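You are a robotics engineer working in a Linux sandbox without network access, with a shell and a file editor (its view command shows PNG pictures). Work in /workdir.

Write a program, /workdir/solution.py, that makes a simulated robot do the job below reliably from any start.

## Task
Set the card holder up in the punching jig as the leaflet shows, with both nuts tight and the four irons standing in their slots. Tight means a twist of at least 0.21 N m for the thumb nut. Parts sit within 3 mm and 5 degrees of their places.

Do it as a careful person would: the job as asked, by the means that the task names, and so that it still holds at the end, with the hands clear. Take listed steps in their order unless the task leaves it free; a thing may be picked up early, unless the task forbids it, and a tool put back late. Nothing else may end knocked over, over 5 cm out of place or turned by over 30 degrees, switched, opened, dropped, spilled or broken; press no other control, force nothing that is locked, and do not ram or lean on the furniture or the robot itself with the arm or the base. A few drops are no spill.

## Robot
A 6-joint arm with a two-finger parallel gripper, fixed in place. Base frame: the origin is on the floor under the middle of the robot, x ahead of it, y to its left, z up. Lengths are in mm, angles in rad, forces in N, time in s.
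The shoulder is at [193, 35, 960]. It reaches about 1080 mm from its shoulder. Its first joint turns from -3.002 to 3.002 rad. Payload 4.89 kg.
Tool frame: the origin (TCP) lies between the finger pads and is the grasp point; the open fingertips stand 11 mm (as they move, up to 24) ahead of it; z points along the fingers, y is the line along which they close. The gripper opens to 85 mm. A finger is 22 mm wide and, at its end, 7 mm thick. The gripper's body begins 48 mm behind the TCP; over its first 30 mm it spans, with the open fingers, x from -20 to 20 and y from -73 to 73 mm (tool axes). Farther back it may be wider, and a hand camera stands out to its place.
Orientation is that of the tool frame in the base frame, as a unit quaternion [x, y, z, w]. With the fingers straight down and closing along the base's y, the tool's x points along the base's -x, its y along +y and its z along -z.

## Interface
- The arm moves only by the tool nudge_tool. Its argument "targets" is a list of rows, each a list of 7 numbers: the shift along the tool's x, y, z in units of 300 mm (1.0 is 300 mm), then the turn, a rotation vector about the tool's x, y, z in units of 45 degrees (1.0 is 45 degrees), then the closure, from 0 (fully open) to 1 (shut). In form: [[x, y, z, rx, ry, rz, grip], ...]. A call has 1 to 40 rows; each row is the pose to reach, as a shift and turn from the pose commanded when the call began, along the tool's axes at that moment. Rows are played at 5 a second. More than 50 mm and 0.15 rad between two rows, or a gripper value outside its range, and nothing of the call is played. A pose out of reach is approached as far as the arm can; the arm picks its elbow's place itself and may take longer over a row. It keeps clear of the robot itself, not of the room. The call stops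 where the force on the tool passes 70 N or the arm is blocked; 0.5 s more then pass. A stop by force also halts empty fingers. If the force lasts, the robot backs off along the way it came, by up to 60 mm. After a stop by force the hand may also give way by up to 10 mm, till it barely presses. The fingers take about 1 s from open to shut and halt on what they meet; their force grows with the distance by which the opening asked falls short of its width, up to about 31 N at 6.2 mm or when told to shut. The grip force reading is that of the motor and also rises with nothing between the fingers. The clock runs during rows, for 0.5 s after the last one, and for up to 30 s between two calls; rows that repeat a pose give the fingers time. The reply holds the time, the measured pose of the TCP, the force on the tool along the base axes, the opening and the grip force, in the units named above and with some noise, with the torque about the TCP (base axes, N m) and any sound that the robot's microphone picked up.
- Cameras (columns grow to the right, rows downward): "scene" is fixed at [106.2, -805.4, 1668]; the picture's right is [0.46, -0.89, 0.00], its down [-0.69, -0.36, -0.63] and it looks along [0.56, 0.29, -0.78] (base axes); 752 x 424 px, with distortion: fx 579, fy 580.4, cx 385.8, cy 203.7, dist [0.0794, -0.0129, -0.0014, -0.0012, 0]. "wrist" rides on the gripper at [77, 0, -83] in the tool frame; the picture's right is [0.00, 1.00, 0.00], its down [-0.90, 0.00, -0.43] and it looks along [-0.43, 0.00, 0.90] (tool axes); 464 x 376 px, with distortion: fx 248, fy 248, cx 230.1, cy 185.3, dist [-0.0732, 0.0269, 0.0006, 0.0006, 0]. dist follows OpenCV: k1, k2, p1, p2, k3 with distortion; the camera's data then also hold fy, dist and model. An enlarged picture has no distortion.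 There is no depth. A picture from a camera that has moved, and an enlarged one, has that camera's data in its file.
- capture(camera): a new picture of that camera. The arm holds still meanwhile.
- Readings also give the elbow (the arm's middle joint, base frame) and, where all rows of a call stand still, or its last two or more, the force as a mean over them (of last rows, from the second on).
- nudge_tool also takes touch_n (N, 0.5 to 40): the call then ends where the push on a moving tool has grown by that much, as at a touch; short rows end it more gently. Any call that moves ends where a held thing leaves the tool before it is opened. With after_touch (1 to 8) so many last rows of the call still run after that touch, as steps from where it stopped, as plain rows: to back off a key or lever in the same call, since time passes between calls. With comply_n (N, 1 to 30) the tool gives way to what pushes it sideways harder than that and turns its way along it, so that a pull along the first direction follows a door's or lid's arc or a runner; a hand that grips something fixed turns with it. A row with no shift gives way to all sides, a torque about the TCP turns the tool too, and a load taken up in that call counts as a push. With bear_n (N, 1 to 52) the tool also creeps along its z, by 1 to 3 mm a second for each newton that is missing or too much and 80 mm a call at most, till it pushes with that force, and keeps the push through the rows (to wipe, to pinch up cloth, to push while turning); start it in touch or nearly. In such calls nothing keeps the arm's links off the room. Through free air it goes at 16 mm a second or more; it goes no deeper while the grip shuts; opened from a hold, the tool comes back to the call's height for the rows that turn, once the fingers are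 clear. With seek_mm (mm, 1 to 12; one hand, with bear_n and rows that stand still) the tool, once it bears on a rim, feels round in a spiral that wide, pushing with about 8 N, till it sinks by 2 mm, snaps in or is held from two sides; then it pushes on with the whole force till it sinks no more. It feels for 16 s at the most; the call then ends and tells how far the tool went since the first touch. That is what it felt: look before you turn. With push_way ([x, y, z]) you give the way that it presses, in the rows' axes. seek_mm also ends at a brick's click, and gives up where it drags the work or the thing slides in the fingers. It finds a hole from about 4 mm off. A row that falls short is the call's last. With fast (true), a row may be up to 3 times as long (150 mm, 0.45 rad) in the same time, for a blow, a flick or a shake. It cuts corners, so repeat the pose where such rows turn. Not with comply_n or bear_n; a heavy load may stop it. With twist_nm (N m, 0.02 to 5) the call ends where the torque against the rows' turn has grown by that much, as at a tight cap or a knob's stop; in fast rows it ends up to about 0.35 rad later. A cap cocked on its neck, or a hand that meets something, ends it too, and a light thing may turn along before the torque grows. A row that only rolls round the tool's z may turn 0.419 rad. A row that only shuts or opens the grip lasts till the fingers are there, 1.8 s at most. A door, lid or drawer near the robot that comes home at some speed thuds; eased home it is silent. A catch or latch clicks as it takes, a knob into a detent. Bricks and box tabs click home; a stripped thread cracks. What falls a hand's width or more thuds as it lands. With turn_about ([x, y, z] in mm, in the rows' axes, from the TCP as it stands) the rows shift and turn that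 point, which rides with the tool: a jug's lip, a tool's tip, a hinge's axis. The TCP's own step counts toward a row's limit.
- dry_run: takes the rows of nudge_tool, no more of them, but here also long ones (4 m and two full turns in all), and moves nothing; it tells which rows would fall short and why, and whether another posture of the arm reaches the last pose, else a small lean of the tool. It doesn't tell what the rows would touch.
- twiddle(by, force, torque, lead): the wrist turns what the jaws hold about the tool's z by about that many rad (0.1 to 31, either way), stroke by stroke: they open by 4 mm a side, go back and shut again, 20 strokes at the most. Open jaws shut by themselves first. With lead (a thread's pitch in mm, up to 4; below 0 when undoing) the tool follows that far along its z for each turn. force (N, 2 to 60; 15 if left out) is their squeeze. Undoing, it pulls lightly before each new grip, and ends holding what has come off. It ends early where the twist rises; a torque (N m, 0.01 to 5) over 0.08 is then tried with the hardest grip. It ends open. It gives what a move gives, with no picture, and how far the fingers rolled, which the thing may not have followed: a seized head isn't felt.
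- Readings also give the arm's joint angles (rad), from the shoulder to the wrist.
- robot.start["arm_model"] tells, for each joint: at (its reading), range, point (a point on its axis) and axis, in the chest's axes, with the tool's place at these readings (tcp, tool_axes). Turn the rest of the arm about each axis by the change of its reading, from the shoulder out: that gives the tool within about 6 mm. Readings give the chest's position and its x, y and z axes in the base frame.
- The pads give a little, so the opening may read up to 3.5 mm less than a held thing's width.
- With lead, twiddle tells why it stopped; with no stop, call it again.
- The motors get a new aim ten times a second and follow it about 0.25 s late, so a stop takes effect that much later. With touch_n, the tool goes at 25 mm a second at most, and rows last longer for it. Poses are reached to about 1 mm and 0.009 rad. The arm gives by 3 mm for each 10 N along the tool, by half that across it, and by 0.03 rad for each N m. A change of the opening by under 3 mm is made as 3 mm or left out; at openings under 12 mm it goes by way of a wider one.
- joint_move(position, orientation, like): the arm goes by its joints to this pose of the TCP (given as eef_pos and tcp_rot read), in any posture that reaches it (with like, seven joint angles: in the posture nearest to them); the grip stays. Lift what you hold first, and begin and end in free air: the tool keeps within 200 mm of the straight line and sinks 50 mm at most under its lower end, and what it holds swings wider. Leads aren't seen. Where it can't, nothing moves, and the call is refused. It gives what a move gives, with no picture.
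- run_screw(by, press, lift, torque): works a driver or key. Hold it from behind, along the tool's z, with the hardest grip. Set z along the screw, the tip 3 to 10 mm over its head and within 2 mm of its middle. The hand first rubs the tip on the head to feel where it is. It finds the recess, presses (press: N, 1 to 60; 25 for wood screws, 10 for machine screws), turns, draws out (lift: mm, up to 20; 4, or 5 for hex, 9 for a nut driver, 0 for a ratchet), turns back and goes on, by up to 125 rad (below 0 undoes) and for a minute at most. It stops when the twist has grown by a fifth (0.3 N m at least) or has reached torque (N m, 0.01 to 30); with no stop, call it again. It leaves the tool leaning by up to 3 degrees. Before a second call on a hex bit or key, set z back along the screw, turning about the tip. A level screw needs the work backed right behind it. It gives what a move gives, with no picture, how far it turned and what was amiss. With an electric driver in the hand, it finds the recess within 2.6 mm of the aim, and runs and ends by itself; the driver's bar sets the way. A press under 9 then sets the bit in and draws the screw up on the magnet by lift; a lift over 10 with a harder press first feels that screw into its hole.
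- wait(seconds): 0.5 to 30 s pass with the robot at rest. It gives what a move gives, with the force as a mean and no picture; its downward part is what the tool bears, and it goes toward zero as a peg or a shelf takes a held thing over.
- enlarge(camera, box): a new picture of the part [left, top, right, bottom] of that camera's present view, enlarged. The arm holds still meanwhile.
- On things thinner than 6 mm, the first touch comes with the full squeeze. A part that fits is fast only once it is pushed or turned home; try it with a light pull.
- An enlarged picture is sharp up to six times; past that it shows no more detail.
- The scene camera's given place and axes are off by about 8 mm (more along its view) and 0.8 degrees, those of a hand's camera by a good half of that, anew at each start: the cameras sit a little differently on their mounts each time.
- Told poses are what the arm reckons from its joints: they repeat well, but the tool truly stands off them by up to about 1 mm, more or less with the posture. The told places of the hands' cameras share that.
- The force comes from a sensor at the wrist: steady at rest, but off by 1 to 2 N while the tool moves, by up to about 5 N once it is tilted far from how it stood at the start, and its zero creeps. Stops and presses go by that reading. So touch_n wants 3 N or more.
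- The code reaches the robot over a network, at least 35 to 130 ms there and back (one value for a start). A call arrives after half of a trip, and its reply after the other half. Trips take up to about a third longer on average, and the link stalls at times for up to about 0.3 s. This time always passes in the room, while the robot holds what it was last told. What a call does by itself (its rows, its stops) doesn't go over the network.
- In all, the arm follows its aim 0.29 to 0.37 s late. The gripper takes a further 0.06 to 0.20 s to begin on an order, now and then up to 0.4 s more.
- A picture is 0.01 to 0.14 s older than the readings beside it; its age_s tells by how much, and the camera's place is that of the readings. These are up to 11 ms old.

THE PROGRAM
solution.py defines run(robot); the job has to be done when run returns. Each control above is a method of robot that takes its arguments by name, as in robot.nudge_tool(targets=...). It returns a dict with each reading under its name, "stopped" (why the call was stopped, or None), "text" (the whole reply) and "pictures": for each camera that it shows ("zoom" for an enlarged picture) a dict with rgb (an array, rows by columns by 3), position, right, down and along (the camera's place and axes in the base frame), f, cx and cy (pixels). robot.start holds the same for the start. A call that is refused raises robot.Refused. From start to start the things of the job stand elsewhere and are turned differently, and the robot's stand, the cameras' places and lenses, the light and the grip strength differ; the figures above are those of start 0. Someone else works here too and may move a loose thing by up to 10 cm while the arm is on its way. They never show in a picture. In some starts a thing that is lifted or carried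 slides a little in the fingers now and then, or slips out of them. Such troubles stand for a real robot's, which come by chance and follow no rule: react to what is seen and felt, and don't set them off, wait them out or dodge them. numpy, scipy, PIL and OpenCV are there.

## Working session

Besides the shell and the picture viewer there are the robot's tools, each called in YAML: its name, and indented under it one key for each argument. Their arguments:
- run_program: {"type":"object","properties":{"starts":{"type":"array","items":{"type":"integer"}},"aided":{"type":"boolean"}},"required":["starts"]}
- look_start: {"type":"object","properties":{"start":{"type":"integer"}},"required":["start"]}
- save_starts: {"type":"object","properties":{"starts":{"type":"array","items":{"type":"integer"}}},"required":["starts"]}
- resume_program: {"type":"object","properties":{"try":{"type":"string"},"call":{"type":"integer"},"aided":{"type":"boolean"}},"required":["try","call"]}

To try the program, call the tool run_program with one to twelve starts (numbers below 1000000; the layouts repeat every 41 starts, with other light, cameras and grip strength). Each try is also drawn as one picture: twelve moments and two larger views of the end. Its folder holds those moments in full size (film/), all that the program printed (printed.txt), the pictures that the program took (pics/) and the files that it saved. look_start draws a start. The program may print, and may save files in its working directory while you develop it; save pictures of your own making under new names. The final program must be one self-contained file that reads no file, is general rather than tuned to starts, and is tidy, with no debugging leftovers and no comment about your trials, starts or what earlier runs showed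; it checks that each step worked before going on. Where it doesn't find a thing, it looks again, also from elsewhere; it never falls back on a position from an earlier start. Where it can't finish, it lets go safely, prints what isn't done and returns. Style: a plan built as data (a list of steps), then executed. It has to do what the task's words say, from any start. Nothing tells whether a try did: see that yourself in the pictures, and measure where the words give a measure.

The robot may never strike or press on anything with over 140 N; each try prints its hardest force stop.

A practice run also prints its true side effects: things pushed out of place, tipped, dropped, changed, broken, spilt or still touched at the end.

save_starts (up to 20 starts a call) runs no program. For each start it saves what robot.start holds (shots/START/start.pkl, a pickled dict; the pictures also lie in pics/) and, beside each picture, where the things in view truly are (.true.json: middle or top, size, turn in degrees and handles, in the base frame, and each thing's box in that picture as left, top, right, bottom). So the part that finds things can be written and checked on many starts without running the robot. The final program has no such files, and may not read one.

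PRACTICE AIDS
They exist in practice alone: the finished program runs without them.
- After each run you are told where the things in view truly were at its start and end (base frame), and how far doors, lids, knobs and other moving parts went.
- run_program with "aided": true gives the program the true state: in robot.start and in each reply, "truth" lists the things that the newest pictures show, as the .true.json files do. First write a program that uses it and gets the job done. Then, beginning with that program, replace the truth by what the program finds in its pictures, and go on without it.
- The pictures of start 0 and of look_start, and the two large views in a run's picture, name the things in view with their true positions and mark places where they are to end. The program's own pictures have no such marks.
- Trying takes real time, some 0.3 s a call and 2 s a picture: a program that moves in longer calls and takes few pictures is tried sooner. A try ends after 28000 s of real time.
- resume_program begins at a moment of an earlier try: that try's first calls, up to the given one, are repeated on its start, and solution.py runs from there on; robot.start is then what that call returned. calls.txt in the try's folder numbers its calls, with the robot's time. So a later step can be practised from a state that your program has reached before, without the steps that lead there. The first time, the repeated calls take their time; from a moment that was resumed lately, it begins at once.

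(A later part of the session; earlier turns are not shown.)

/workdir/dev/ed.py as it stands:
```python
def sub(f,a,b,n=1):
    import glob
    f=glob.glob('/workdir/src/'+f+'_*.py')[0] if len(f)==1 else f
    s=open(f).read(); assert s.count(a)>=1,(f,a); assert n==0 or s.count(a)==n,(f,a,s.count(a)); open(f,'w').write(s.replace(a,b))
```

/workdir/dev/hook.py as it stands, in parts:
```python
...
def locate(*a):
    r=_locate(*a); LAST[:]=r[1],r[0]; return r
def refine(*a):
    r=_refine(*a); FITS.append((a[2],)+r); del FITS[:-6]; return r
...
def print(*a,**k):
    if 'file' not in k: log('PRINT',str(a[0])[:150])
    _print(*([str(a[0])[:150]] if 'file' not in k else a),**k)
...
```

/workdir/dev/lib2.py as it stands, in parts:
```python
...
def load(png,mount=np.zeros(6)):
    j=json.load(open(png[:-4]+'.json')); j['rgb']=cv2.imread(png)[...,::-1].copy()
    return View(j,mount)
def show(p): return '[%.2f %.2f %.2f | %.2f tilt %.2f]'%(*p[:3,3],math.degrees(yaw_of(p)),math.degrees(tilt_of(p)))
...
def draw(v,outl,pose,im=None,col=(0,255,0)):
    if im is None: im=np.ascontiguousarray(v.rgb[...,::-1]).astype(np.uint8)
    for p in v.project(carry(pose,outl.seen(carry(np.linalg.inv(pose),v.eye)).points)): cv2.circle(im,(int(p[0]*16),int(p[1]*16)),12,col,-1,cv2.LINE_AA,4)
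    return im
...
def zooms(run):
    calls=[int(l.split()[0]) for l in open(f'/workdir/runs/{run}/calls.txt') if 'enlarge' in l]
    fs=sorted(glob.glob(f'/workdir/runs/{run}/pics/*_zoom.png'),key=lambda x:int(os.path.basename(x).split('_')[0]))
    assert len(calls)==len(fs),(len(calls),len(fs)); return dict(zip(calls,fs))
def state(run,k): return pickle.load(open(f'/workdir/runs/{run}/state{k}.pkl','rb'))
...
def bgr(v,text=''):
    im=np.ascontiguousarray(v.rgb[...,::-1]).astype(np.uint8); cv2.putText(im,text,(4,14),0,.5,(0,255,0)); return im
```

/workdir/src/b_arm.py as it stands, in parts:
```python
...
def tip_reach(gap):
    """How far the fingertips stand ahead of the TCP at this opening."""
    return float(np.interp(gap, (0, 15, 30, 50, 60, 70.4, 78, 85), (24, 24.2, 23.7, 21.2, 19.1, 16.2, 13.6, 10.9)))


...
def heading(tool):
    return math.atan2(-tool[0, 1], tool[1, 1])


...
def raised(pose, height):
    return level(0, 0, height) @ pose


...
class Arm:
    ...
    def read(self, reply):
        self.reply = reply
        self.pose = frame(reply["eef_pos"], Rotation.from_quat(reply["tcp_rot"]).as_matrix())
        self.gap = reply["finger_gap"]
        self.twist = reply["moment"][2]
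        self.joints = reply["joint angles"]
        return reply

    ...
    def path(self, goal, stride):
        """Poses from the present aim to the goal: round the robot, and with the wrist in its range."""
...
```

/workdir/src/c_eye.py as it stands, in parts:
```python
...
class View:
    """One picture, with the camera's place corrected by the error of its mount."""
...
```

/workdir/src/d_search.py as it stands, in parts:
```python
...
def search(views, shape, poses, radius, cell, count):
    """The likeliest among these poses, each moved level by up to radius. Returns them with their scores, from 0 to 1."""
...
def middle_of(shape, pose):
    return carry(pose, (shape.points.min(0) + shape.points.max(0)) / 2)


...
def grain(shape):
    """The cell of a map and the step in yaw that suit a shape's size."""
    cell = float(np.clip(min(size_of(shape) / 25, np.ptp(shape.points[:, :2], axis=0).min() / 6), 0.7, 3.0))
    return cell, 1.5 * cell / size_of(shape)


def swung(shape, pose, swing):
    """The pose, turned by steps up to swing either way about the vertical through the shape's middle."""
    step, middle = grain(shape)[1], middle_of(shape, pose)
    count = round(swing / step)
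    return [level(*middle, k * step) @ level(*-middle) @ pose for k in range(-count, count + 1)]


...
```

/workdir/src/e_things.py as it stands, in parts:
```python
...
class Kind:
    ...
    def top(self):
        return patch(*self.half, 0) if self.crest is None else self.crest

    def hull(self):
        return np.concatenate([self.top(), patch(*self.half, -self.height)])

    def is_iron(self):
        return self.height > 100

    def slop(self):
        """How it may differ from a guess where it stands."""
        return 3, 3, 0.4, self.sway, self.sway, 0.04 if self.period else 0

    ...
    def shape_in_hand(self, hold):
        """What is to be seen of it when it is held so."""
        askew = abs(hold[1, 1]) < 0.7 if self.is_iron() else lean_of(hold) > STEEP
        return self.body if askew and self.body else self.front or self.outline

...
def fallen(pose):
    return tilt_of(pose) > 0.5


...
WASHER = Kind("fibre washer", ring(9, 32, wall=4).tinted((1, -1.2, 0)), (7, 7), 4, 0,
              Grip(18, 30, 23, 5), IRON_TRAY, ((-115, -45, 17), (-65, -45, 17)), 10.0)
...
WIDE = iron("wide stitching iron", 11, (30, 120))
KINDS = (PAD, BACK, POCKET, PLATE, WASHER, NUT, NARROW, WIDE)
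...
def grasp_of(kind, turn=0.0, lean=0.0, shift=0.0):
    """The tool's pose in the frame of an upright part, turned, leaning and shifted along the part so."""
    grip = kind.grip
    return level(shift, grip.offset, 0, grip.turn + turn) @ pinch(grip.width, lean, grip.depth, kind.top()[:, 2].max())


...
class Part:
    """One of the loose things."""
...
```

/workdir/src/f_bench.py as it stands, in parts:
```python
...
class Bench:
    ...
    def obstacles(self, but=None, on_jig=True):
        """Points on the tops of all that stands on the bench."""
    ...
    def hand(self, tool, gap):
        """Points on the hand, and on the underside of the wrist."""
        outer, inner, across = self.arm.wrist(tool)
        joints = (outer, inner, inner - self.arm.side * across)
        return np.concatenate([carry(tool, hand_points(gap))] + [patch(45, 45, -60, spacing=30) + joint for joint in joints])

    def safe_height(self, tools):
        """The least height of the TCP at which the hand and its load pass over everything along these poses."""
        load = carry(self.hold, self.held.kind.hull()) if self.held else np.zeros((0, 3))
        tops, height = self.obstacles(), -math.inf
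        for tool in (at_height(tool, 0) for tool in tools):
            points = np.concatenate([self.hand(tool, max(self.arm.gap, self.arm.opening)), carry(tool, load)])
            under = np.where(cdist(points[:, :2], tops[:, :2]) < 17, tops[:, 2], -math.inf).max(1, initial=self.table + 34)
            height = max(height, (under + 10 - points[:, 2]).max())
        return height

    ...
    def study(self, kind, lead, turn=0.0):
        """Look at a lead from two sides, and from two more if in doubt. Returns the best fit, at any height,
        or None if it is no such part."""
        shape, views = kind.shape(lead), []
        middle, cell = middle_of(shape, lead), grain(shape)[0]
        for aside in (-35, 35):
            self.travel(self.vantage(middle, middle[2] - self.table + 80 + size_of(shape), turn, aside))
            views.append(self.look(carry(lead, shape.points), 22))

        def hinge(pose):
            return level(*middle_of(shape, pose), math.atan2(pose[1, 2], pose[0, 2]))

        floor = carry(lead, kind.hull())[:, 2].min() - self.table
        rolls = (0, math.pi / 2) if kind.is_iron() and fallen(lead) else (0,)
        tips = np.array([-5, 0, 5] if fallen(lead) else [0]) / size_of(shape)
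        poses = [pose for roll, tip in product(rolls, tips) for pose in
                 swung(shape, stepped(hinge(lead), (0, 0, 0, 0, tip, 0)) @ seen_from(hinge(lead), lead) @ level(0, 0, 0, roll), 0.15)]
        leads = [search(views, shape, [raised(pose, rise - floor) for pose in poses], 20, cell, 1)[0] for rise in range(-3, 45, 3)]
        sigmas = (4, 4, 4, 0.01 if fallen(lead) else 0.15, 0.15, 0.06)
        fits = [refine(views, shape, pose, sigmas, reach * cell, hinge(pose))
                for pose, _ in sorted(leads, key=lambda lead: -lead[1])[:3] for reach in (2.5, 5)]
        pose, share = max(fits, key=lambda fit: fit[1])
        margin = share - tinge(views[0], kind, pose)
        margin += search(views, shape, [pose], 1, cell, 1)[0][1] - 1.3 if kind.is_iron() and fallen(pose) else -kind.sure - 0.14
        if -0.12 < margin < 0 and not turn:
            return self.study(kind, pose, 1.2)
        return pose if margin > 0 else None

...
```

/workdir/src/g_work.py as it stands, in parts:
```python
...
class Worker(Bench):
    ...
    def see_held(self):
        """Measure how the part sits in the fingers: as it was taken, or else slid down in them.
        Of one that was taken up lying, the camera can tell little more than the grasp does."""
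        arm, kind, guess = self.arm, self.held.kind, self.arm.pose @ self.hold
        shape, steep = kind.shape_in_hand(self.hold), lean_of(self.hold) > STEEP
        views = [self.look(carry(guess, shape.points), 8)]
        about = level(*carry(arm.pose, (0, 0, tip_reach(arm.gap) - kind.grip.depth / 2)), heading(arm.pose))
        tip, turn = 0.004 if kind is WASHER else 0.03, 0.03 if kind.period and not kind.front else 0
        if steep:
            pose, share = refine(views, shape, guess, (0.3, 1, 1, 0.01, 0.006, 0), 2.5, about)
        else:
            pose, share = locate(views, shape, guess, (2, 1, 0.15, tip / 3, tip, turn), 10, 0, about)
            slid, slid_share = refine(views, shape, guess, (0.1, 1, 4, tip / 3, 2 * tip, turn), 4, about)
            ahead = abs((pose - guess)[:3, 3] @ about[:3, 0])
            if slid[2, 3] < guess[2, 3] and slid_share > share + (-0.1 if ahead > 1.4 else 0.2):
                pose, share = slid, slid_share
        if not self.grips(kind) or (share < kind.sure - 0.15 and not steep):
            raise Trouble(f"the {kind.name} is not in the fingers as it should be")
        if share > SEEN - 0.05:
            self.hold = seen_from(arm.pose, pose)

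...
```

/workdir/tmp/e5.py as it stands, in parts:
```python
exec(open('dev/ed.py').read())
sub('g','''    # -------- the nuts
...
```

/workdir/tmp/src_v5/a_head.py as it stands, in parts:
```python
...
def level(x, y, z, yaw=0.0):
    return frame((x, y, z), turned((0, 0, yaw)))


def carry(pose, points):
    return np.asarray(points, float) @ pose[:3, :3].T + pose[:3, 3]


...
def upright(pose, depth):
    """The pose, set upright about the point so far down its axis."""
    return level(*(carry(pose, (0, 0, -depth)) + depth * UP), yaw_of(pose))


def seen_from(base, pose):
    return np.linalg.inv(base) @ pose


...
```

```bash
cd /workdir; cat > dev/z3.py <<'E'
exec(open('/workdir/dev/lib2.py').read())
cv2.setNumThreads(1)
cases=pickle.load(open('tmp/held_cases.pkl','rb'))
which=sys.argv[1].split(','); out=[]
for c in cases:
    kind=KINDS[c['kind']]
    if not any(w in kind.name for w in which): continue
    v=load(c['png'],c['mount']); views=[v]; tool=c['tool']
    about=level(*carry(tool,(0,0,tip_reach(c['gap'])-kind.grip.depth/2)),heading(tool))
    tip, turn = 0.004 if kind is WASHER else 0.03, 0.03 if kind.period and not kind.front else 0
    I=np.eye(4); best=None
    for t in ((0,math.pi) if kind.period>4 else (0,)):
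        hold=Part(kind,I,I).hold(grasp_of(kind,t)); guess=tool@hold; shape=kind.shape_in_hand(hold)
        p,sh=locate(views,shape,guess,(2,1,.15,tip/3,tip,turn),10,0,about)
        if best is None or sh>best[0]: best=(sh,p,guess,shape)
    sh,p,guess,shape=best
    L=kind.grip.depth+kind.top()[:,2].max()
    rec=dict(c,guess=guess,steady={},slid={})
    for s in np.arange(0,L-2,5.0):
        g=raised(guess,s)
        rec['steady'][s]=locate(views,shape,g,(2,1,.15,tip/3,tip,turn),10,0,about)
    for d in np.arange(-25,L,2.5):
        if d<-L-2: continue
        rec['slid'][d]=refine(views,shape,raised(guess,-d),(0.1,1,4,tip/3,2*tip,turn),4,about)
    rec['about']=about; out.append(rec)
pickle.dump(out,open('tmp/held_%s.pkl'%sys.argv[2],'wb'))
E
(time python3 dev/z3.py iron a) 2>&1 | grep real & (time python3 dev/z3.py nut,pad,plate,panel,washer b) 2>&1 | grep real; wait
```

```text
real	1m37.558s
real	1m39.408s
```

```bash
cd /workdir; cat > dev/z4.py <<'E'
exec(open('/workdir/dev/lib2.py').read())
R=pickle.load(open('tmp/held_%s.pkl'%sys.argv[1],'rb'))
k=0
for r in R:
    kind=KINDS[r['kind']]
    if sys.argv[2] not in kind.name: continue
    k+=1
    if k%int(sys.argv[3]): continue
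    g=r['guess']
    print(r['run'],r['n'],kind.name[:6],'T',r['T'],'SLID' in r['line'])
    print('   st',' '.join('%d:(%.1f %.2f)'%(s,(p-g)[:3,3]@r['about'][:3,0],sh) for s,(p,sh) in r['steady'].items()))
    print('   sl',' '.join('%.0f:(%.1f %.2f)'%(d,(g-p)[2,3],sh) for d,(p,sh) in list(r['slid'].items())[::2]))
E
python3 dev/z4.py a iron 9
```

```text
031_start15 232 narrow T [0.6, 0.5, -0.3] False
   st 0:(-0.1 0.89) 5:(-3.9 1.00) 10:(-1.1 0.76) 15:(-5.5 0.76) 20:(-9.6 0.66)
   sl -25:(-16.8 0.41) -20:(-15.5 0.41) -15:(-8.0 0.42) -10:(-6.5 0.76) -5:(-7.0 0.81) 0:(-0.1 0.89) 5:(-0.0 0.89) 10:(13.4 0.30) 15:(15.0 0.37) 20:(20.9 0.37) 25:(20.3 0.29)
032_start43 257 narrow T [0.2, -1.3, -0.5] True
   st 0:(-1.4 0.96) 5:(1.1 0.76) 10:(-3.9 0.71) 15:(-8.6 0.71) 20:(-1.7 0.43)
   sl -25:(-16.2 0.41) -20:(-15.6 0.41) -15:(-14.2 0.40) -10:(-4.7 0.76) -5:(1.4 0.94) 0:(1.4 0.94) 5:(1.5 0.94) 10:(1.6 0.94) 15:(18.3 0.26) 20:(20.8 0.36) 25:(31.0 0.42)
036_start101 369 narrow T [-0.5, 0.5, -1.3] False
   st 0:(-0.7 0.95) 5:(-4.7 0.95) 10:(-2.3 0.66) 15:(-8.8 0.43) 20:(-11.3 0.67)
   sl -25:(-18.3 0.42) -20:(-17.7 0.42) -15:(-16.5 0.40) -10:(-5.5 0.66) -5:(-5.7 0.71) 0:(0.9 0.95) 5:(0.8 0.95) 10:(0.8 0.95) 15:(17.7 0.25) 20:(21.5 0.25) 25:(25.6 0.25)
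036_start84 460 wide s T [0.6, 0.3, 0.1] False
   st 0:(-1.5 0.92) 5:(-5.5 0.85) 10:(-3.3 0.69) 15:(-12.1 0.51) 20:(4.8 0.52)
   sl -25:(-24.3 0.41) -20:(-23.0 0.41) -15:(-7.1 0.55) -10:(-4.6 0.69) -5:(-5.0 0.69) 0:(1.8 0.92) 5:(1.8 0.92) 10:(3.1 0.60) 15:(6.2 0.59) 20:(26.6 0.19) 25:(25.7 0.41)
036_start89 432 narrow T [1.4, 0.5, 0.4] False
   st 0:(-0.1 1.00) 5:(2.7 0.76) 10:(-2.2 0.76) 15:(-11.2 0.79) 20:(-8.8 0.46)
   sl -25:(-19.5 0.42) -20:(-18.5 0.41) -15:(-15.7 0.41) -10:(-6.2 0.76) -5:(-6.6 0.76) 0:(-0.1 1.00) 5:(-0.0 1.00) 10:(6.4 0.58) 15:(18.3 0.32) 20:(24.0 0.33) 25:(29.6 0.47)
036_start98 435 wide s T [0.4, -0.8, -2.3] False
   st 0:(-2.2 0.83) 5:(0.7 0.76) 10:(-3.8 0.64) 15:(-8.1 0.58) 20:(-12.1 0.59)
   sl -25:(-22.6 0.57) -20:(-18.8 0.33) -15:(-13.8 0.31) -10:(-4.2 0.76) -5:(-4.6 0.76) 0:(2.8 0.82) 5:(2.8 0.82) 10:(8.1 0.67) 15:(15.4 0.15) 20:(16.8 0.35) 25:(24.9 0.37)
039_start87 368 narrow T [-0.5, -1.3, -0.3] False
   st 0:(0.4 0.92) 5:(-4.1 0.55) 10:(-1.7 0.70) 15:(-10.5 0.72) 20:(-0.3 0.51)
   sl -25:(-18.8 0.51) -20:(-15.0 0.49) -15:(-12.5 0.58) -10:(-6.9 0.73) -5:(-7.3 0.73) 0:(-0.6 0.92) 5:(-0.5 0.92) 10:(11.7 0.37) 15:(12.8 0.36) 20:(20.9 0.43) 25:(22.8 0.32)
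039_start93 370 narrow T [-0.1, -0.1, 0.0] False
   st 0:(0.9 0.98) 5:(-3.2 1.00) 10:(-0.7 0.71) 15:(-5.3 0.67) 20:(-9.6 0.67)
   sl -25:(-22.7 0.40) -20:(-22.0 0.40) -15:(-7.7 0.71) -10:(-8.1 0.71) -5:(-8.4 0.71) 0:(-1.4 1.00) 5:(-1.3 1.00) 10:(12.7 0.31) 15:(16.8 0.27) 20:(22.1 0.32) 25:(21.4 0.31)
039_start95 402 wide s T [0.5, -0.6, 0.3] False
   st 0:(-1.3 0.86) 5:(1.2 0.73) 10:(-4.0 0.75) 15:(-9.0 0.66) 20:(0.2 0.41)
   sl -25:(-24.5 0.38) -20:(-21.0 0.43) -15:(-7.7 0.12) -10:(-3.8 0.75) -5:(-4.4 0.75) 0:(1.5 0.88) 5:(1.5 0.86) 10:(1.4 0.86) 15:(11.7 0.14) 20:(17.9 0.10) 25:(28.4 0.34)
046_start127 418 narrow T [-0.1, 0.4, -1.1] False
   st 0:(2.7 0.95) 5:(-2.4 0.95) 10:(-2.7 0.71) 15:(6.1 0.43) 20:(5.6 0.44)
   sl -25:(-17.4 0.42) -20:(-16.6 0.41) -15:(-6.2 0.75) -10:(-6.5 0.75) -5:(-2.5 1.00) 0:(-2.5 1.00) 5:(-0.9 1.00) 10:(12.7 0.28) 15:(17.2 0.25) 20:(21.1 0.25) 25:(25.4 0.16)
046_start133 504 wide s T [0.0, -1.0, -0.2] False
   st 0:(-0.8 0.95) 5:(1.7 0.71) 10:(-3.2 0.67) 15:(-7.9 0.65) 20:(0.6 0.40)
   sl -25:(-23.9 0.41) -20:(-23.5 0.41) -15:(-4.8 0.71) -10:(-4.9 0.85) -5:(-5.4 0.71) 0:(0.9 0.95) 5:(0.9 0.95) 10:(6.0 0.58) 15:(16.7 0.36) 20:(20.7 0.31) 25:(20.2 0.42)
046_start140 581 wide s T [-0.0, -1.1, -2.8] False
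   st 0:(-0.9 0.93) 5:(-6.5 0.97) 10:(-4.4 0.71) 15:(-7.1 0.41) 20:(-0.0 0.38)
   sl -25:(-19.5 0.37) -20:(-17.7 0.37) -15:(-9.8 0.24) -10:(-8.5 0.53) -5:(-3.8 0.74) 0:(3.4 0.95) 5:(3.4 0.95) 10:(3.4 0.95) 15:(8.9 0.60) 20:(25.2 0.17) 25:(24.2 0.25)
049_start22 518 narrow T [-0.3, 1.2, 1.4] True
   st 0:(-2.2 0.96) 5:(0.7 0.76) 10:(-4.2 0.71) 15:(-8.7 0.67) 20:(-10.5 0.43)
   sl -25:(-18.1 0.41) -20:(-17.6 0.41) -15:(-16.5 0.41) -10:(-3.1 0.76) -5:(-3.8 0.76) 0:(2.7 0.96) 5:(2.6 0.96) 10:(2.6 0.96) 15:(11.1 0.18) 20:(23.1 0.27) 25:(29.7 0.42)
049_start28 441 narrow T [-0.6, -0.4, -0.3] False
   st 0:(1.1 0.98) 5:(-2.9 0.98) 10:(-0.4 0.71) 15:(-7.8 0.63) 20:(0.4 0.49)
   sl -25:(-19.5 0.49) -20:(-18.8 0.49) -15:(-9.0 0.38) -10:(-8.3 0.71) -5:(-1.7 0.98) 0:(-1.5 0.98) 5:(-1.4 0.98) 10:(14.4 0.30) 15:(16.0 0.30) 20:(20.9 0.25) 25:(21.4 0.33)
```

```bash
cd /workdir; cat > dev/z5.py <<'E'
exec(open('/workdir/dev/lib2.py').read())
import collections
R=pickle.load(open('tmp/held_a.pkl','rb'))+pickle.load(open('tmp/held_b.pkl','rb'))
def rule(r,s,multi,m2):
    kind=KINDS[r['kind']]; L=kind.grip.depth+kind.top()[:,2].max()
    g=raised(r['guess'],s); pose,share=r['steady'][s]
    drops=np.arange(0,L,5.0) if multi else [0]
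    slid,ss=max((r['slid'][min(r['slid'],key=lambda k:abs(k-(d-s)))] for d in drops),key=lambda f:f[1])
    ahead=abs((pose-g)[:3,3]@r['about'][:3,0]); drop=(g-slid)[2,3]
    if drop>0 and ss>share+(-.1 if ahead>1.4 else .2 if drop<4 else m2): return slid,ss
    return pose,share
for multi,m2 in ((0,.2),(1,.2),(1,.05)):
    print('multi',multi,m2)
    tab=collections.defaultdict(list)
    for r in R:
        kind=KINDS[r['kind']]
        ref=rule(r,0,0,.2)[0]
        if abs(r['T'][2])>5: continue
        for s in r['steady']:
            p,sh=rule(r,s,multi,m2)
            e=carry(p,(0,0,-kind.height))-carry(ref,(0,0,-kind.height))
            bad=abs(e[2])>3.5 or np.linalg.norm(e[:2])>3
            tab[kind.name,s].append(bad)
            if multi and m2<.1 and bad: print('   ',r['run'],r['n'],kind.name,s,np.round(e,1),'%.2f'%sh,'ref %.2f'%rule(r,0,0,.2)[1],r['T'])
    for k in KINDS: print('  ',k.name,*['%d:%d/%d'%(s,sum(v),len(v)) for (n,s),v in tab.items() if n==k.name])
E
python3 dev/z5.py
```

```text
multi 0 0.2
   punching pad 0:0/46 5:5/46
   tan back panel 0:0/46
   brown pocket panel 0:0/39
   clear guide plate 0:0/46 5:2/46 10:38/46
   fibre washer 0:0/34
   thumb nut 0:0/52 5:1/52
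   narrow stitching iron 0:0/73 5:61/73 10:73/73 15:70/73 20:73/73
   wide stitching iron 0:0/55 5:46/55 10:55/55 15:55/55 20:55/55
multi 1 0.2
   punching pad 0:0/46 5:2/46
   tan back panel 0:0/46
   brown pocket panel 0:0/39
   clear guide plate 0:0/46 5:0/46 10:0/46
   fibre washer 0:0/34
   thumb nut 0:0/52 5:0/52
   narrow stitching iron 0:0/73 5:5/73 10:7/73 15:2/73 20:2/73
   wide stitching iron 0:2/55 5:15/55 10:7/55 15:5/55 20:5/55
multi 1 0.05
    031_start15 232 narrow stitching iron 5.0 [-1.   0.   4.9] 1.00 ref 0.89 [0.6, 0.5, -0.3]
    036_start82 423 wide stitching iron 5.0 [-1.1  0.2  5. ] 0.94 ref 0.98 [-1.2, -1.6, -0.0]
    036_start82 423 wide stitching iron 10.0 [-2.1  0.3  9.1] 0.77 ref 0.98 [-1.2, -1.6, -0.0]
    036_start82 423 wide stitching iron 15.0 [-2.1  0.3  9.1] 0.77 ref 0.98 [-1.2, -1.6, -0.0]
    036_start82 423 wide stitching iron 20.0 [-2.1  0.3  9.1] 0.77 ref 0.98 [-1.2, -1.6, -0.0]
    039_start83 456 wide stitching iron 0.0 [ 0.1 -1.9 -3.9] 0.86 ref 0.87 [0.3, -1.7, -0.8]
    039_start83 456 wide stitching iron 5.0 [ 0.1 -1.9 -3.9] 0.86 ref 0.87 [0.3, -1.7, -0.8]
    039_start83 456 wide stitching iron 10.0 [ 0.1 -1.9 -3.9] 0.86 ref 0.87 [0.3, -1.7, -0.8]
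    039_start83 456 wide stitching iron 15.0 [ 0.1 -1.9 -3.9] 0.86 ref 0.87 [0.3, -1.7, -0.8]
    039_start83 456 wide stitching iron 20.0 [ 0.1 -1.9 -3.9] 0.86 ref 0.87 [0.3, -1.7, -0.8]
    039_start86 370 narrow stitching iron 5.0 [-0.3 -0.7  4.8] 0.53 ref 0.52 [-0.6, -0.6, -0.2]
    039_start86 370 narrow stitching iron 10.0 [ 1.8  4.9 10. ] 0.56 ref 0.52 [-0.6, -0.6, -0.2]
    039_start86 370 narrow stitching iron 15.0 [1.8 4.7 7.3] 0.56 ref 0.52 [-0.6, -0.6, -0.2]
    039_start86 370 narrow stitching iron 20.0 [1.8 4.7 7.3] 0.56 ref 0.52 [-0.6, -0.6, -0.2]
    039_start93 441 wide stitching iron 5.0 [-4.8 -1.1  5.3] 0.67 ref 0.69 [-0.6, 0.0, 0.2]
    039_start93 441 wide stitching iron 10.0 [-4.8 -1.1  6. ] 0.67 ref 0.69 [-0.6, 0.0, 0.2]
    039_start93 441 wide stitching iron 15.0 [-4.8 -1.1  6. ] 0.67 ref 0.69 [-0.6, 0.0, 0.2]
    039_start93 441 wide stitching iron 20.0 [-4.8 -1.1  6. ] 0.67 ref 0.69 [-0.6, 0.0, 0.2]
    046_start86 433 narrow stitching iron 5.0 [0.3 2.  5. ] 0.91 ref 0.89 [-1.3, -0.9, -0.4]
    046_start86 462 narrow stitching iron 5.0 [0.1 0.5 4.9] 0.88 ref 0.85 [-1.6, -0.3, -0.6]
    046_start86 462 narrow stitching iron 10.0 [0.1 0.3 3.8] 0.88 ref 0.85 [-1.6, -0.3, -0.6]
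    046_start86 462 narrow stitching iron 15.0 [0.1 0.3 3.8] 0.88 ref 0.85 [-1.6, -0.3, -0.6]
    046_start86 462 narrow stitching iron 20.0 [0.1 0.3 3.8] 0.88 ref 0.85 [-1.6, -0.3, -0.6]
    049_start22 545 wide stitching iron 0.0 [ 0.1 -0.9 -4.4] 0.89 ref 0.89 [0.6, 0.7, 1.1]
    049_start22 545 wide stitching iron 5.0 [ 0.1 -0.9 -4.4] 0.89 ref 0.89 [0.6, 0.7, 1.1]
    049_start22 545 wide stitching iron 10.0 [ 0.1 -0.9 -4.4] 0.89 ref 0.89 [0.6, 0.7, 1.1]
    049_start22 545 wide stitching iron 15.0 [ 0.1 -0.9 -4.4] 0.89 ref 0.89 [0.6, 0.7, 1.1]
    049_start22 545 wide stitching iron 20.0 [ 0.1 -0.9 -4.4] 0.89 ref 0.89 [0.6, 0.7, 1.1]
    049_start22 569 wide stitching iron 5.0 [0.2 6.3 8.1] 0.61 ref 0.62 [0.2, -0.2, -0.7]
    049_start22 569 wide stitching iron 10.0 [0.2 6.4 7. ] 0.66 ref 0.62 [0.2, -0.2, -0.7]
    049_start22 569 wide stitching iron 15.0 [0.2 6.4 7. ] 0.66 ref 0.62 [0.2, -0.2, -0.7]
    049_start22 569 wide stitching iron 20.0 [0.2 6.4 7. ] 0.66 ref 0.62 [0.2, -0.2, -0.7]
    049_start22 78 punching pad 5.0 [-1.1  7.1  5.2] 0.57 ref 0.83 [0.6, 0.1, -0.3]
   punching pad 0:0/46 5:1/46
   tan back panel 0:0/46
   brown pocket panel 0:0/39
   clear guide plate 0:0/46 5:0/46 10:0/46
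   fibre washer 0:0/34
   thumb nut 0:0/52 5:0/52
   narrow stitching iron 0:0/73 5:4/73 10:2/73 15:2/73 20:2/73
   wide stitching iron 0:2/55 5:5/55 10:5/55 15:5/55 20:5/55
```

```bash
cd /workdir; ls runs/048_start24 | head; cat runs/048_start24/printed.txt | cut -c1-200; ls runs/048_start24/pics | sed -n '1,4p'; ls runs/048_start24/pics | grep -E "^5[5-9][0-9]_.*png" | head -30; grep -n "state" dev/y*.py | head -3
```

```text
calls.txt
film
film.png
pics
printed.txt
solution.py
stand the left wide stitching iron: the arm stopped: stopped in row 5: the held thing left the tool; the commanded pose is now the measured one
stand the left wide stitching iron: the wide stitching iron is not to be found
stand the right wide stitching iron: the wide stitching iron does not sit in its place
000_scene.json
000_scene.png
000_wrist.json
000_wrist.png
556_zoom.png
559_zoom.png
568_zoom.png
571_zoom.png
574_zoom.png
575_zoom.png
576_zoom.png
577_zoom.png
580_zoom.png
581_zoom.png
582_zoom.png
583_zoom.png
587_zoom.png
588_zoom.png
589_zoom.png
590_zoom.png
593_zoom.png
596_zoom.png
599_zoom.png
```

```bash
cd /workdir; cat > dev/z6.py <<'E'
exec(open('/workdir/dev/lib2.py').read())
import os
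d='runs/048_start24/pics/'
fs=sorted(glob.glob(d+'*_zoom.png'),key=lambda x:int(os.path.basename(x).split('_')[0]))
nums=[int(os.path.basename(x).split('_')[0]) for x in fs]
print([n for n in nums if n>550])
ims=[bgr(load(d+'%d_zoom.png'%n),str(n)) for n in (556,559,568,571)]
cv2.imwrite('tmp/z1.png',np.hstack([cv2.resize(i,(464,376)) for i in ims]))
E
python3 dev/z6.py
```

```text
[556, 559, 568, 571, 574, 575, 576, 577, 580, 581, 582, 583, 587, 588, 589, 590, 593, 596, 599, 602, 605, 606, 607, 608, 611, 614, 617, 620, 623, 625, 629, 630, 631, 632, 635, 638, 640, 643, 646, 649, 652, 653, 654, 655, 658, 661, 666, 669, 673, 685, 686, 689, 690, 697, 701, 713, 714, 717, 718, 727, 728, 729, 730, 734, 737]
```

View /workdir/tmp/z1.png

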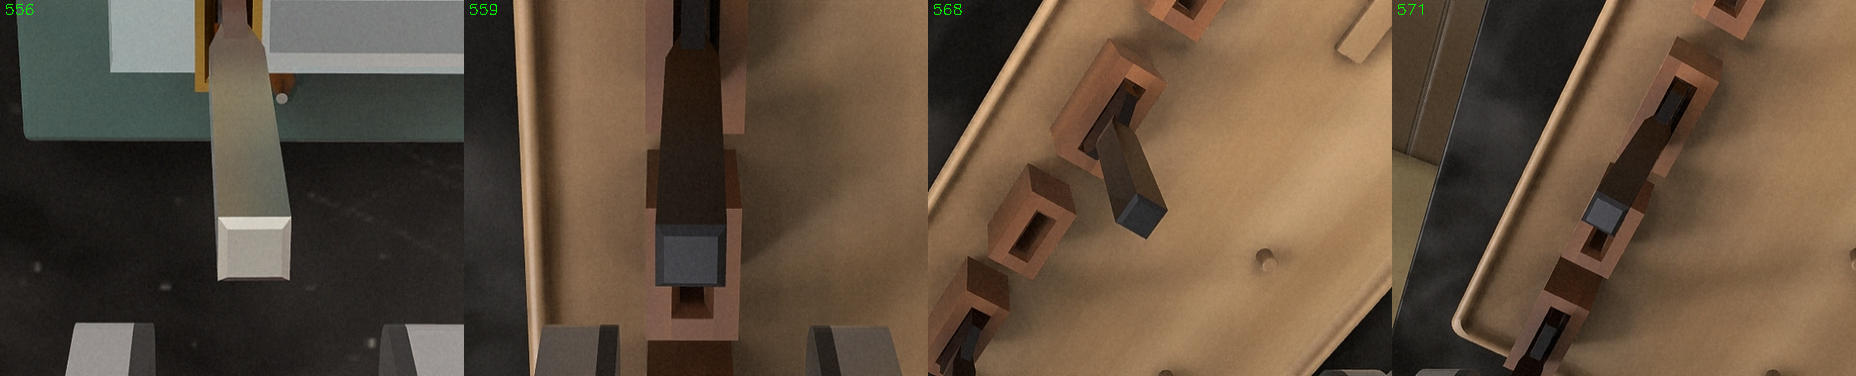

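```bash
cd /workdir; cat > dev/z6.py <<'E'
exec(open('/workdir/dev/lib2.py').read())
d='runs/048_start24/pics/'
st=state('049_start24',22); m=st['mount']
lens=View({**st['lens'],'rgb':np.zeros((2,2,3))}); CAMT=seen_from(st['lens_tool'],lens.told)
v=load(d+'559_zoom.png',m); tool=v.told@np.linalg.inv(CAMT)
kind=WIDE
was=raised(tool,-58)@np.linalg.inv(grasp_of(kind))
pose,sh=locate([v],kind.outline,was,kind.slop(),14,.2); lead=upright(pose,22); print(show(was),show(pose),sh)
views=[load(d+'%d_zoom.png'%n,m) for n in (568,571)]
table=st['table']; shape=kind.shape(lead); cell=grain(shape)[0]
def hinge(pose): return level(*middle_of(shape, pose), math.atan2(pose[1, 2], pose[0, 2]))
floor = carry(lead, kind.hull())[:, 2].min() - table
poses=swung(shape,lead,.15)
leads = [search(views, shape, [raised(pose, rise - floor) for pose in poses], 20, cell, 1)[0] for rise in range(-3, 45, 3)]
for p,s in leads: print(show(p),'%.2f'%s)
sigmas = (4, 4, 4, 0.15, 0.15, 0.06)
ims=[]
for pose,_ in sorted(leads, key=lambda lead: -lead[1])[:3]:
    for reach in (2.5,5):
        p,s=refine(views, shape, pose, sigmas, reach * cell, hinge(pose)); print('fit',show(p),'%.2f'%s)
p0,s=refine(views,shape,lead,kind.slop(),3); print('direct',show(p0),s)
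cv2.imwrite('tmp/z1.png',np.hstack([draw(v,shape,q) for q in (p,p0) for v in views]))
E
python3 dev/z6.py
```

```text
[484.79 -644.30 859.30 | -96.29 tilt 0.15] [483.48 -644.93 859.70 | -96.50 tilt 1.01] 0.8950707979388899
[482.00 -647.64 851.50 | -103.37 tilt 0.00] 0.76
[480.52 -646.16 854.50 | -103.37 tilt 0.00] 0.84
[479.78 -645.42 857.50 | -103.37 tilt 0.00] 0.88
[479.78 -643.94 860.50 | -103.37 tilt 0.00] 0.89
[479.04 -643.20 863.50 | -103.37 tilt 0.00] 0.86
[479.04 -641.72 866.50 | -96.50 tilt 0.00] 0.77
[476.82 -640.24 869.50 | -96.50 tilt 0.00] 0.63
[473.86 -639.50 872.50 | -93.06 tilt 0.00] 0.58
[472.39 -638.76 875.50 | -106.81 tilt 0.00] 0.62
[471.65 -637.28 878.50 | -96.50 tilt 0.00] 0.65
[470.91 -636.54 881.50 | -86.19 tilt 0.00] 0.68
[470.17 -635.81 884.50 | -86.19 tilt 0.00] 0.65
[467.95 -634.33 887.50 | -86.19 tilt 0.00] 0.61
[466.47 -633.59 890.50 | -89.62 tilt 0.00] 0.60
[465.73 -632.85 893.50 | -89.62 tilt 0.00] 0.60
[464.25 -631.37 896.50 | -89.62 tilt 0.00] 0.58
fit [479.72 -644.64 860.63 | -96.82 tilt 2.05] 0.58
fit [479.72 -644.64 860.63 | -96.82 tilt 2.05] 0.58
fit [479.72 -644.64 860.63 | -96.81 tilt 2.06] 0.58
fit [479.72 -644.64 860.63 | -96.83 tilt 2.05] 0.58
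fit [479.72 -644.64 860.64 | -96.84 tilt 2.04] 0.58
fit [479.72 -644.64 860.64 | -96.82 tilt 2.05] 0.58
direct [483.06 -645.36 859.20 | -97.48 tilt 2.62] 0.375067108383849
```

View /workdir/tmp/z1.png

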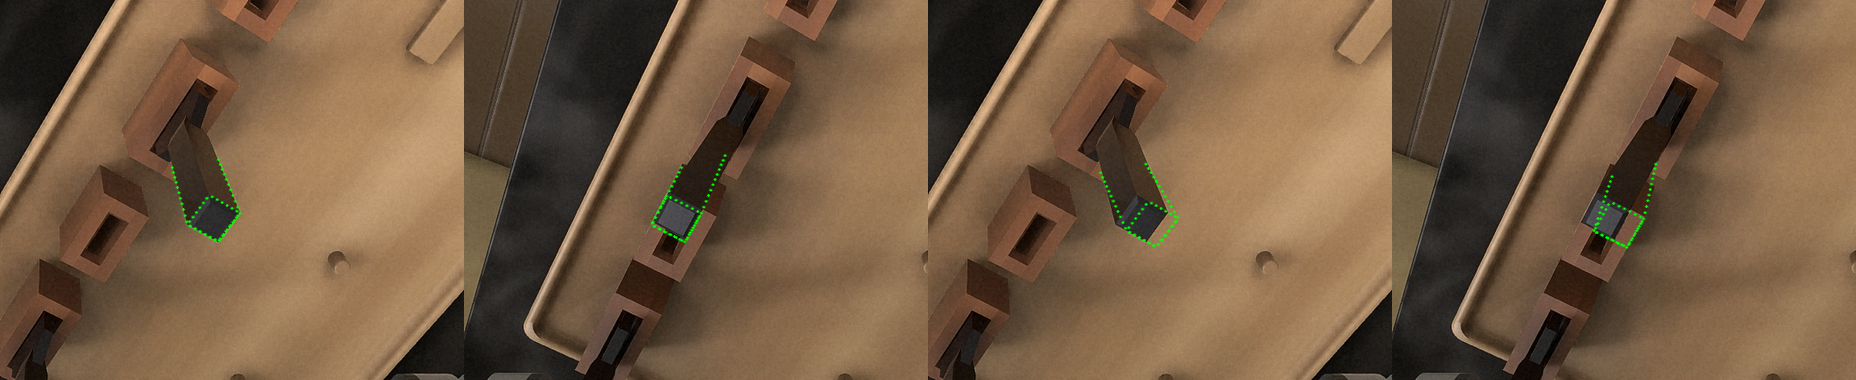

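```bash
cd /workdir; cat > dev/z7.py <<'E'
exec(open('/workdir/dev/lib2.py').read())
cv2.setNumThreads(1)
for d in sorted(glob.glob('runs/0[2-4]*')):
    run=d[5:]
    if not os.path.exists(d+'/log.txt'): continue
    sts=sorted(glob.glob(d+'/state*.pkl'))
    if not sts: continue
    try: z=zooms(run)
    except Exception as e: continue
    st=pickle.load(open(sorted(sts,key=lambda s:int(re.findall(r'\d+',s)[-1]))[-1],'rb')); kind=None
    for l in open(d+'/log.txt'):
        if ' STEP ' in l: kind=next((k for k in KINDS if k.name in l),None)
        if ' study ' in l and kind and kind.is_iron():
            P=[[float(x) for x in m] for m in re.findall(r'\[(-?[\d.]+) (-?[\d.]+) (-?[\d.]+) y(-?[\d.]+) t([\d.]+)\]',l)]
            if len(P)<2 or P[0][4]>25: continue
            n=int(l.split()[0]); cs=[c for c in z if c<=n][-2:]
            views=[load(z[c],st['mount']) for c in cs]; shape=kind.outline; cell=grain(shape)[0]
            lead=level(*P[1][:3],math.radians(P[1][3]))
            def hinge(pose): return level(*middle_of(shape, pose), math.atan2(pose[1, 2], pose[0, 2]))
            pose,share=max((refine(views,shape,lead,(4,4,4,.15,.15,.06),r*cell,hinge(lead)) for r in (2.5,5)),key=lambda f:f[1])
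            sc=search(views,shape,[pose],1,cell,1)[0][1]
            print(run,n,'OK' if ' OK ' in l else 'no','%.2f %.2f = %.2f'%(share,sc,share+sc),l[l.rfind(']',0,l.rfind('T[') if 'T[' in l else None)+1:].strip())
E
python3 dev/z7.py
```

```text
027_start18 438 no 0.36 0.37 = 0.73 0.00 T[ -6.6 -17.7   0.1] y1 t2
027_start18 627 no 0.85 0.85 = 1.70 0.00 T[-2.5 -0.3  0.1] y-0 t2
027_start18 633 no 0.17 0.45 = 0.62 0.00 T[-0.4 32.1 -0.9] y-0 t1
027_start18 641 no 0.36 0.42 = 0.78 0.00 T[ -6.6 -17.7   0.1] y1 t2
027_start4 512 no 0.92 0.84 = 1.77 0.78 T[ 2.8 -3.3  1.1] y1 t1
027_start4 544 no 0.45 0.57 = 1.02 0.00 T[-1.4 -2.2  0.5] y-0 t2
027_start4 620 no 0.50 0.61 = 1.10 0.00 T[ 0.5 -3.2 -0.9] y-0 t3
027_start5 473 no 0.87 0.86 = 1.72 0.56 T[-1.8 -4.7  1.3] y-1 t2
028_start14 410 OK 0.95 0.92 = 1.87 0.97 T[ 0.9 -0.5 -1.2] y-1 t1
030_start10 395 OK 0.90 0.86 = 1.75 0.90 T[ 1.6 -0.  -0.6] y0 t3
030_start10 454 OK 0.77 0.89 = 1.66 0.77 T[ 0.7  0.8 -1.2] y-1 t2
030_start16 433 OK 0.96 0.86 = 1.82 0.96 T[-0.3  0.9  0.9] y-0 t1
030_start16 483 OK 0.96 0.91 = 1.87 0.96 T[-0.6  0.8  0.3] y0 t3
030_start17 392 no 0.36 0.56 = 0.93 0.36 T[-7.2 41.7  3.7] y-36 t92
030_start17 580 OK 0.92 0.90 = 1.82 0.92 T[-0.1  0.3 -1.2] y-0 t2
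030_start19 310 OK 0.94 0.86 = 1.79 0.94 T[0.8 0.4 0. ] y0 t0
030_start19 355 OK 0.92 0.89 = 1.80 0.92 T[-0.3  0.1  0.3] y-1 t5
030_start41 462 OK 0.87 0.88 = 1.75 0.87 T[-0.1 -0.4 -1.2] y-0 t0
030_start41 479 OK 0.91 0.92 = 1.83 0.91 T[-0.2  0.7 -0.8] y-0 t1
031_start15 218 OK 0.78 0.82 = 1.61 0.81 T[ 0.3  0.9 -0.6] y-0 t3
031_start17 150 OK 0.77 0.84 = 1.61 0.77 T[ 0.6  0.4 -1.5] y-0 t3
031_start17 192 OK 0.85 0.85 = 1.70 0.85 T[ 0.4  0.6 -0.4] y0 t2
031_start17 241 no 0.46 0.62 = 1.08 0.54 T[   8.1 -121.6  -42.6] y-68 t90
031_start17 308 OK 0.94 0.85 = 1.79 0.95 T[-0.2 -0.1 -1. ] y0 t4
031_start43 169 no 0.30 0.58 = 0.88 0.38 T[  59.1 -110.5  -13.5] y19 t92
031_start43 309 no 0.47 0.54 = 1.01 0.47 T[ 22.  -88.2   0.1] y-1 t1
031_start43 315 no 0.32 0.58 = 0.91 0.32 T[-136.2 -377.1   -6.7] y-8 t1
031_start43 389 no 0.30 0.53 = 0.83 0.32 T[ 22.4 -85.9   1. ] y-0 t1
031_start43 395 no 0.35 0.63 = 0.98 0.32 T[-140.3 -377.6   -6.1] y-9 t1
031_start43 414 OK 0.92 0.82 = 1.75 0.92 T[-0.8 -0.2  0.2] y0 t2
031_start43 513 OK 0.94 0.87 = 1.80 0.94 T[-0.6 -0.   0.3] y-0 t0
031_start44 152 OK 0.85 0.87 = 1.72 0.84 T[-0.2  0.1  0.9] y0 t4
031_start44 190 OK 0.94 0.86 = 1.80 0.94 T[-0.1  0.5 -0.6] y0 t0
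031_start47 153 no 0.40 0.62 = 1.02 0.49 T[-110.9 -154.4  -20.5] y8 t97
031_start47 332 no 0.56 0.63 = 1.18 0.53 T[ 21.4  46.1 -24.1] y-7 t107
031_start47 338 no 0.44 0.63 = 1.07 0.43 T[ 21.1  46.6 -19.5] y-6 t107
031_start47 397 no 0.47 0.62 = 1.09 0.48 T[ 20.9  19.3 -21.8] y2 t121
031_start47 505 no 0.41 0.41 = 0.82 0.42 T[79.  18.7 -2.6] y6 t103
031_start48 247 OK 0.91 0.81 = 1.72 0.92 T[-1.5  1.  -0.2] y0 t3
031_start48 292 no 0.47 0.67 = 1.14 0.46 T[  56.4 -110.4  -29.1] y15 t90
032_start43 282 no 0.43 0.49 = 0.93 0.41 T[ -51.  -105.   -23.7] y17 t78
032_start43 355 no 0.40 0.55 = 0.94 0.39 T[ 21.4 -99.6   8.9] y-0 t1
032_start43 363 no 0.34 0.56 = 0.91 0.37 T[ -55.5 -107.6  -16.9] y19 t78
032_start43 460 no 0.35 0.54 = 0.89 0.37 T[ 21.2 -99.8   8.7] y0 t1
032_start43 468 no 0.36 0.47 = 0.83 0.42 T[ -50.5 -104.5  -23.9] y21 t78
032_start44 219 OK 0.94 0.84 = 1.78 0.94 T[-0.2 -0.1 -0.6] y0 t1
032_start44 267 no 0.45 0.60 = 1.04 0.45 T[ 14.5 -68.9   0.8] y-55 t85
032_start47 187 no 0.49 0.62 = 1.11 0.50 T[  22.6 -205.4  -18.8] y-74 t90
032_start47 648 no 0.47 0.69 = 1.15 0.49 T[  27.9 -207.2  -22. ] y-68 t90
032_start47 736 no 0.49 0.68 = 1.17 0.47 T[  22.6 -206.6  -21.5] y-66 t90
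032_start47 981 no 0.40 0.62 = 1.01 0.45 T[  12.2 -149.3  -43.1] y21 t90
032_start47 1082 no 0.37 0.55 = 0.92 0.42 T[-15.8  42.8   8.7] y2 t3
032_start47 1444 no 0.28 0.49 = 0.77 0.39 T[163.5 140.1   8. ] y19 t97
032_start47 1450 no 0.44 0.67 = 1.11 0.45 T[-17.6  49.3  26.4] y-1 t3
032_start48 343 no 0.49 0.68 = 1.17 0.51 T[ -17.5 -199.5  -23.9] y-89 t92
032_start48 520 OK 0.98 0.83 = 1.81 0.98 T[-1.1  0.3 -1.3] y0 t1
032_start50 193 OK 1.00 0.95 = 1.95 1.00 T[-0.1  1.   1.2] y-0 t3
032_start50 193 OK 1.00 0.95 = 1.95 1.00 T[-0.1  1.   1.2] y-0 t3
032_start50 245 no 0.60 0.58 = 1.18 0.54 T[  53.3 -100.6  -41.4] y-7 t95
032_start50 245 no 0.60 0.58 = 1.18 0.54 T[  53.3 -100.6  -41.4] y-7 t95
032_start57 207 no 0.30 0.63 = 0.93 0.31 T[  30.1 -111.5  -34.4] y-66 t112
032_start57 278 no 0.43 0.58 = 1.00 0.43 T[  32.5 -109.3  -24.7] y-73 t112
032_start57 363 no 0.38 0.60 = 0.98 0.36 T[  36.4 -126.8    4.4] y-73 t112
032_start57 457 no 0.31 0.59 = 0.90 0.33 T[  29.9 -110.9  -34.6] y-63 t112
032_start57 528 no 0.33 0.57 = 0.90 0.40 T[  29.8 -109.8  -23.7] y-67 t112
032_start57 790 no 0.35 0.59 = 0.94 0.45 T[135.9 -94.6 -37.1] y-33 t90
032_start57 991 no 0.29 0.38 = 0.66 0.42 T[ 18.1 199.6  -7.1] y2 t81
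032_start57 997 no 0.40 0.55 = 0.96 0.42 T[-12.2  24.7  25.5] y1 t2
036_start82 462 OK 0.53 0.60 = 1.13 0.64 T[-21.6  -3.5  24. ] y-1 t1
036_start82 486 OK 0.85 0.80 = 1.66 0.87 T[-1.1 -1.6 -1.2] y0 t4
036_start82 492 no 0.48 0.58 = 1.06 0.44 T[-12.    0.9  12.7] y5 t4
036_start84 428 OK 0.85 0.93 = 1.77 0.85 T[ 0.3  1.1 -0. ] y1 t4
046_start124 700 OK 0.86 0.88 = 1.74 0.86 T[-0.2 -0.7 -0.5] y-0 t0
```

```bash
cd /workdir; cp -r src tmp/src_v6a; cat dev/ed.py; python3 - <<'E'
exec(open('dev/ed.py').read())
sub('f',"- 1.3 if kind.is_iron() and fallen(pose) else -kind.sure - 0.14","- 1.3 if kind.is_iron() else -kind.sure - 0.14")
sub('e','''    def is_iron(self):
''','''    def purchase(self):
        """How far it can slide down in the fingers before it leaves them."""
        return self.grip.depth + self.top()[:, 2].max()

    def is_iron(self):
''')
sub('f','''        """The least height of the TCP at which the hand and its load pass over everything along these poses."""
        load = carry(self.hold, self.held.kind.hull()) if self.held else np.zeros((0, 3))
        tops, height = self.obstacles(), -math.inf
        for tool in (at_height(tool, 0) for tool in tools):
            points = np.concatenate([self.hand(tool, max(self.arm.gap, self.arm.opening)), carry(tool, load)])
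''','''        """The least height of the TCP at which the hand and its load, even if that slides, pass over everything along these poses."""
        load = carry(self.hold, self.held.kind.hull()) if self.held else np.zeros((0, 3))
        sag = max(0.0, self.held.kind.purchase() - 8) if self.held else 0.0
        tops, height = self.obstacles(), -math.inf
        for tool in (at_height(tool, 0) for tool in tools):
            points = np.concatenate([self.hand(tool, max(self.arm.gap, self.arm.opening)), carry(raised(tool, -sag), load)])
''')
sub('g','''            slid, slid_share = refine(views, shape, guess, (0.1, 1, 4, tip / 3, 2 * tip, turn), 4, about)
            ahead = abs((pose - guess)[:3, 3] @ about[:3, 0])
            if slid[2, 3] < guess[2, 3] and slid_share > share + (-0.1 if ahead > 1.4 else 0.2):
                pose, share = slid, slid_share
''','''            slides = [refine(views, shape, raised(guess, -drop), (0.1, 1, 4, tip / 3, 2 * tip, turn), 4, about)
                      for drop in np.arange(0, kind.purchase(), 4)]
            slid, slid_share = max(slides, key=lambda fit: fit[1] - 0.004 * (guess - fit[0])[2, 3])
            ahead, drop = abs((pose - guess)[:3, 3] @ about[:3, 0]), (guess - slid)[2, 3]
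            if drop > 0 and slid_share > share + (-0.07 * ahead if ahead > 1.4 else 0.2 if drop < 4 else 0.05):
                pose, share = slid, slid_share
''')
E
cat > dev/z8.py <<'E'
exec(open('/workdir/dev/lib2.py').read())
import collections
cv2.setNumThreads(1)
R=pickle.load(open('tmp/held_%s.pkl'%sys.argv[1],'rb'))
class A: pass
class Fake(Worker):
    def __init__(s): pass
    def look(s,*a): return s.v
    def grips(s,k): return True
tab=collections.defaultdict(list)
for i,r in enumerate(R):
    if i%int(sys.argv[2])!=int(sys.argv[3]): continue
    kind=KINDS[r['kind']]; w=Fake(); w.v=load(r['png'],r['mount']); w.arm=A(); w.arm.pose=r['tool']; w.arm.gap=r['gap']; w.held=Part(kind,None,None)
    if abs(r['T'][2])>5: ss=[0]
    else: ss=[0]+list(np.arange(3+i%4,kind.purchase()-2,6.))
    ref=None
    for s in ss:
        w.hold=seen_from(r['tool'],raised(r['guess'],s))
        try: w.see_held(); tr=''
        except Trouble: tr='TROUBLE'
        p=r['tool']@w.hold
        if ref is None:
            ref=p; old=r['steady'][0][0]
            e=carry(p,(0,0,-kind.height))-carry(old,(0,0,-kind.height))
            if abs(e[2])>2.5 or np.linalg.norm(e[:2])>1.5 or tr: print('BASE',r['run'],r['n'],kind.name,np.round(e,1),r['T'],'SLID' in r['line'],tr)
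            continue
        e=carry(p,(0,0,-kind.height))-carry(ref,(0,0,-kind.height))
        bad=abs(e[2])>3.5 or np.linalg.norm(e[:2])>3 or bool(tr)
        tab[kind.name].append(bad)
        if bad: print('   ',r['run'],r['n'],kind.name,s,np.round(e,1),tr)
for k,v in tab.items(): print(k,sum(v),len(v))
E
(timeout 570 python3 dev/z8.py a 2 0 > tmp/z8a.txt &  timeout 570 python3 dev/z8.py a 2 1 > tmp/z8b.txt; wait); cat tmp/z8a.txt tmp/z8b.txt
```

```text
def sub(f,a,b,n=1):
    import glob
    f=glob.glob('/workdir/src/'+f+'_*.py')[0] if len(f)==1 else f
    s=open(f).read(); assert s.count(a)>=1,(f,a); assert n==0 or s.count(a)==n,(f,a,s.count(a)); open(f,'w').write(s.replace(a,b))
BASE 030_start10 408 narrow stitching iron [ 0.6 -0.  -3.1] [0.6, 1.1, 1.4] True 
BASE 039_start83 456 wide stitching iron [ 0.1 -1.9 -3.9] [0.3, -1.7, -0.8] True 
BASE 039_start95 349 narrow stitching iron [ 0.5 -0.  -2.5] [0.4, 0.3, 0.6] False 
BASE 049_start22 518 narrow stitching iron [ 0.5 -0.1 -2.6] [-0.3, 1.2, 1.4] True 
BASE 049_start22 569 wide stitching iron [ 0.  -0.4 -2.8] [0.2, -0.2, -0.7] False 
    049_start22 569 wide stitching iron 5.0 [0.2 6.3 8. ] 
    049_start22 569 wide stitching iron 11.0 [0.2 6.4 7. ] 
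    049_start22 569 wide stitching iron 17.0 [0.2 6.4 7.2] 
    049_start22 569 wide stitching iron 23.0 [0.2 6.4 7. ] 
BASE 049_start24 541 wide stitching iron [ 0.  -0.6 -3.3] [1.0, -1.9, -2.5] False 
BASE 049_start26 467 narrow stitching iron [  6.7  -4.9 -21.5] [1.8, -1.2, -21.1] True 
BASE 049_start28 515 wide stitching iron [-13.3   2.9  -1.4] [-1.3, -1.2, 0.5] False 
narrow stitching iron 0 152
wide stitching iron 4 104
BASE 030_start10 435 wide stitching iron [ 0.  -0.5 -2.7] [0.4, 1.4, 1.7] True 
BASE 032_start50 214 narrow stitching iron [ 0.7  0.  -3.9] [0.7, 0.4, 0.2] True 
BASE 036_start82 423 wide stitching iron [-9.6 -0.  -7.2] [-1.2, -1.6, -0.0] False 
    036_start82 423 wide stitching iron 6.0 [ 8.2  0.3 13.3] 
    036_start82 423 wide stitching iron 12.0 [ 6.2  0.5 18.1] 
    036_start82 423 wide stitching iron 18.0 [ 6.1  0.5 18.6] 
BASE 036_start89 406 narrow stitching iron [ 0.6 -0.  -2.6] [0.8, 0.5, 2.3] True 
BASE 036_start98 435 wide stitching iron [ 0.3 -0.3 -2.8] [0.4, -0.8, -2.3] False 
    039_start86 370 narrow stitching iron 6.0 [-0.2 -0.5  5.8] 
    039_start86 370 narrow stitching iron 12.0 [1.8 4.7 7.4] 
    039_start86 370 narrow stitching iron 18.0 [1.8 4.7 7.2] 
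    039_start93 441 wide stitching iron 10.0 [-4.8 -1.1  6. ] 
    039_start93 441 wide stitching iron 16.0 [-4.9 -1.1  6.2] 
    039_start93 441 wide stitching iron 22.0 [-4.8 -1.1  6. ] 
    046_start127 418 narrow stitching iron 4.0 [0.  0.2 3.9] 
    046_start86 462 narrow stitching iron 4.0 [0.1 0.3 3.9] 
    046_start86 462 narrow stitching iron 10.0 [0.1 0.3 3.8] 
    046_start86 462 narrow stitching iron 16.0 [0.1 0.3 3.8] 
    046_start86 462 narrow stitching iron 22.0 [0.1 0.3 3.8] 
BASE 049_start22 545 wide stitching iron [ 0.1 -0.9 -4.3] [0.6, 0.7, 1.1] True 
wide stitching iron 6 102
narrow stitching iron 8 122
```

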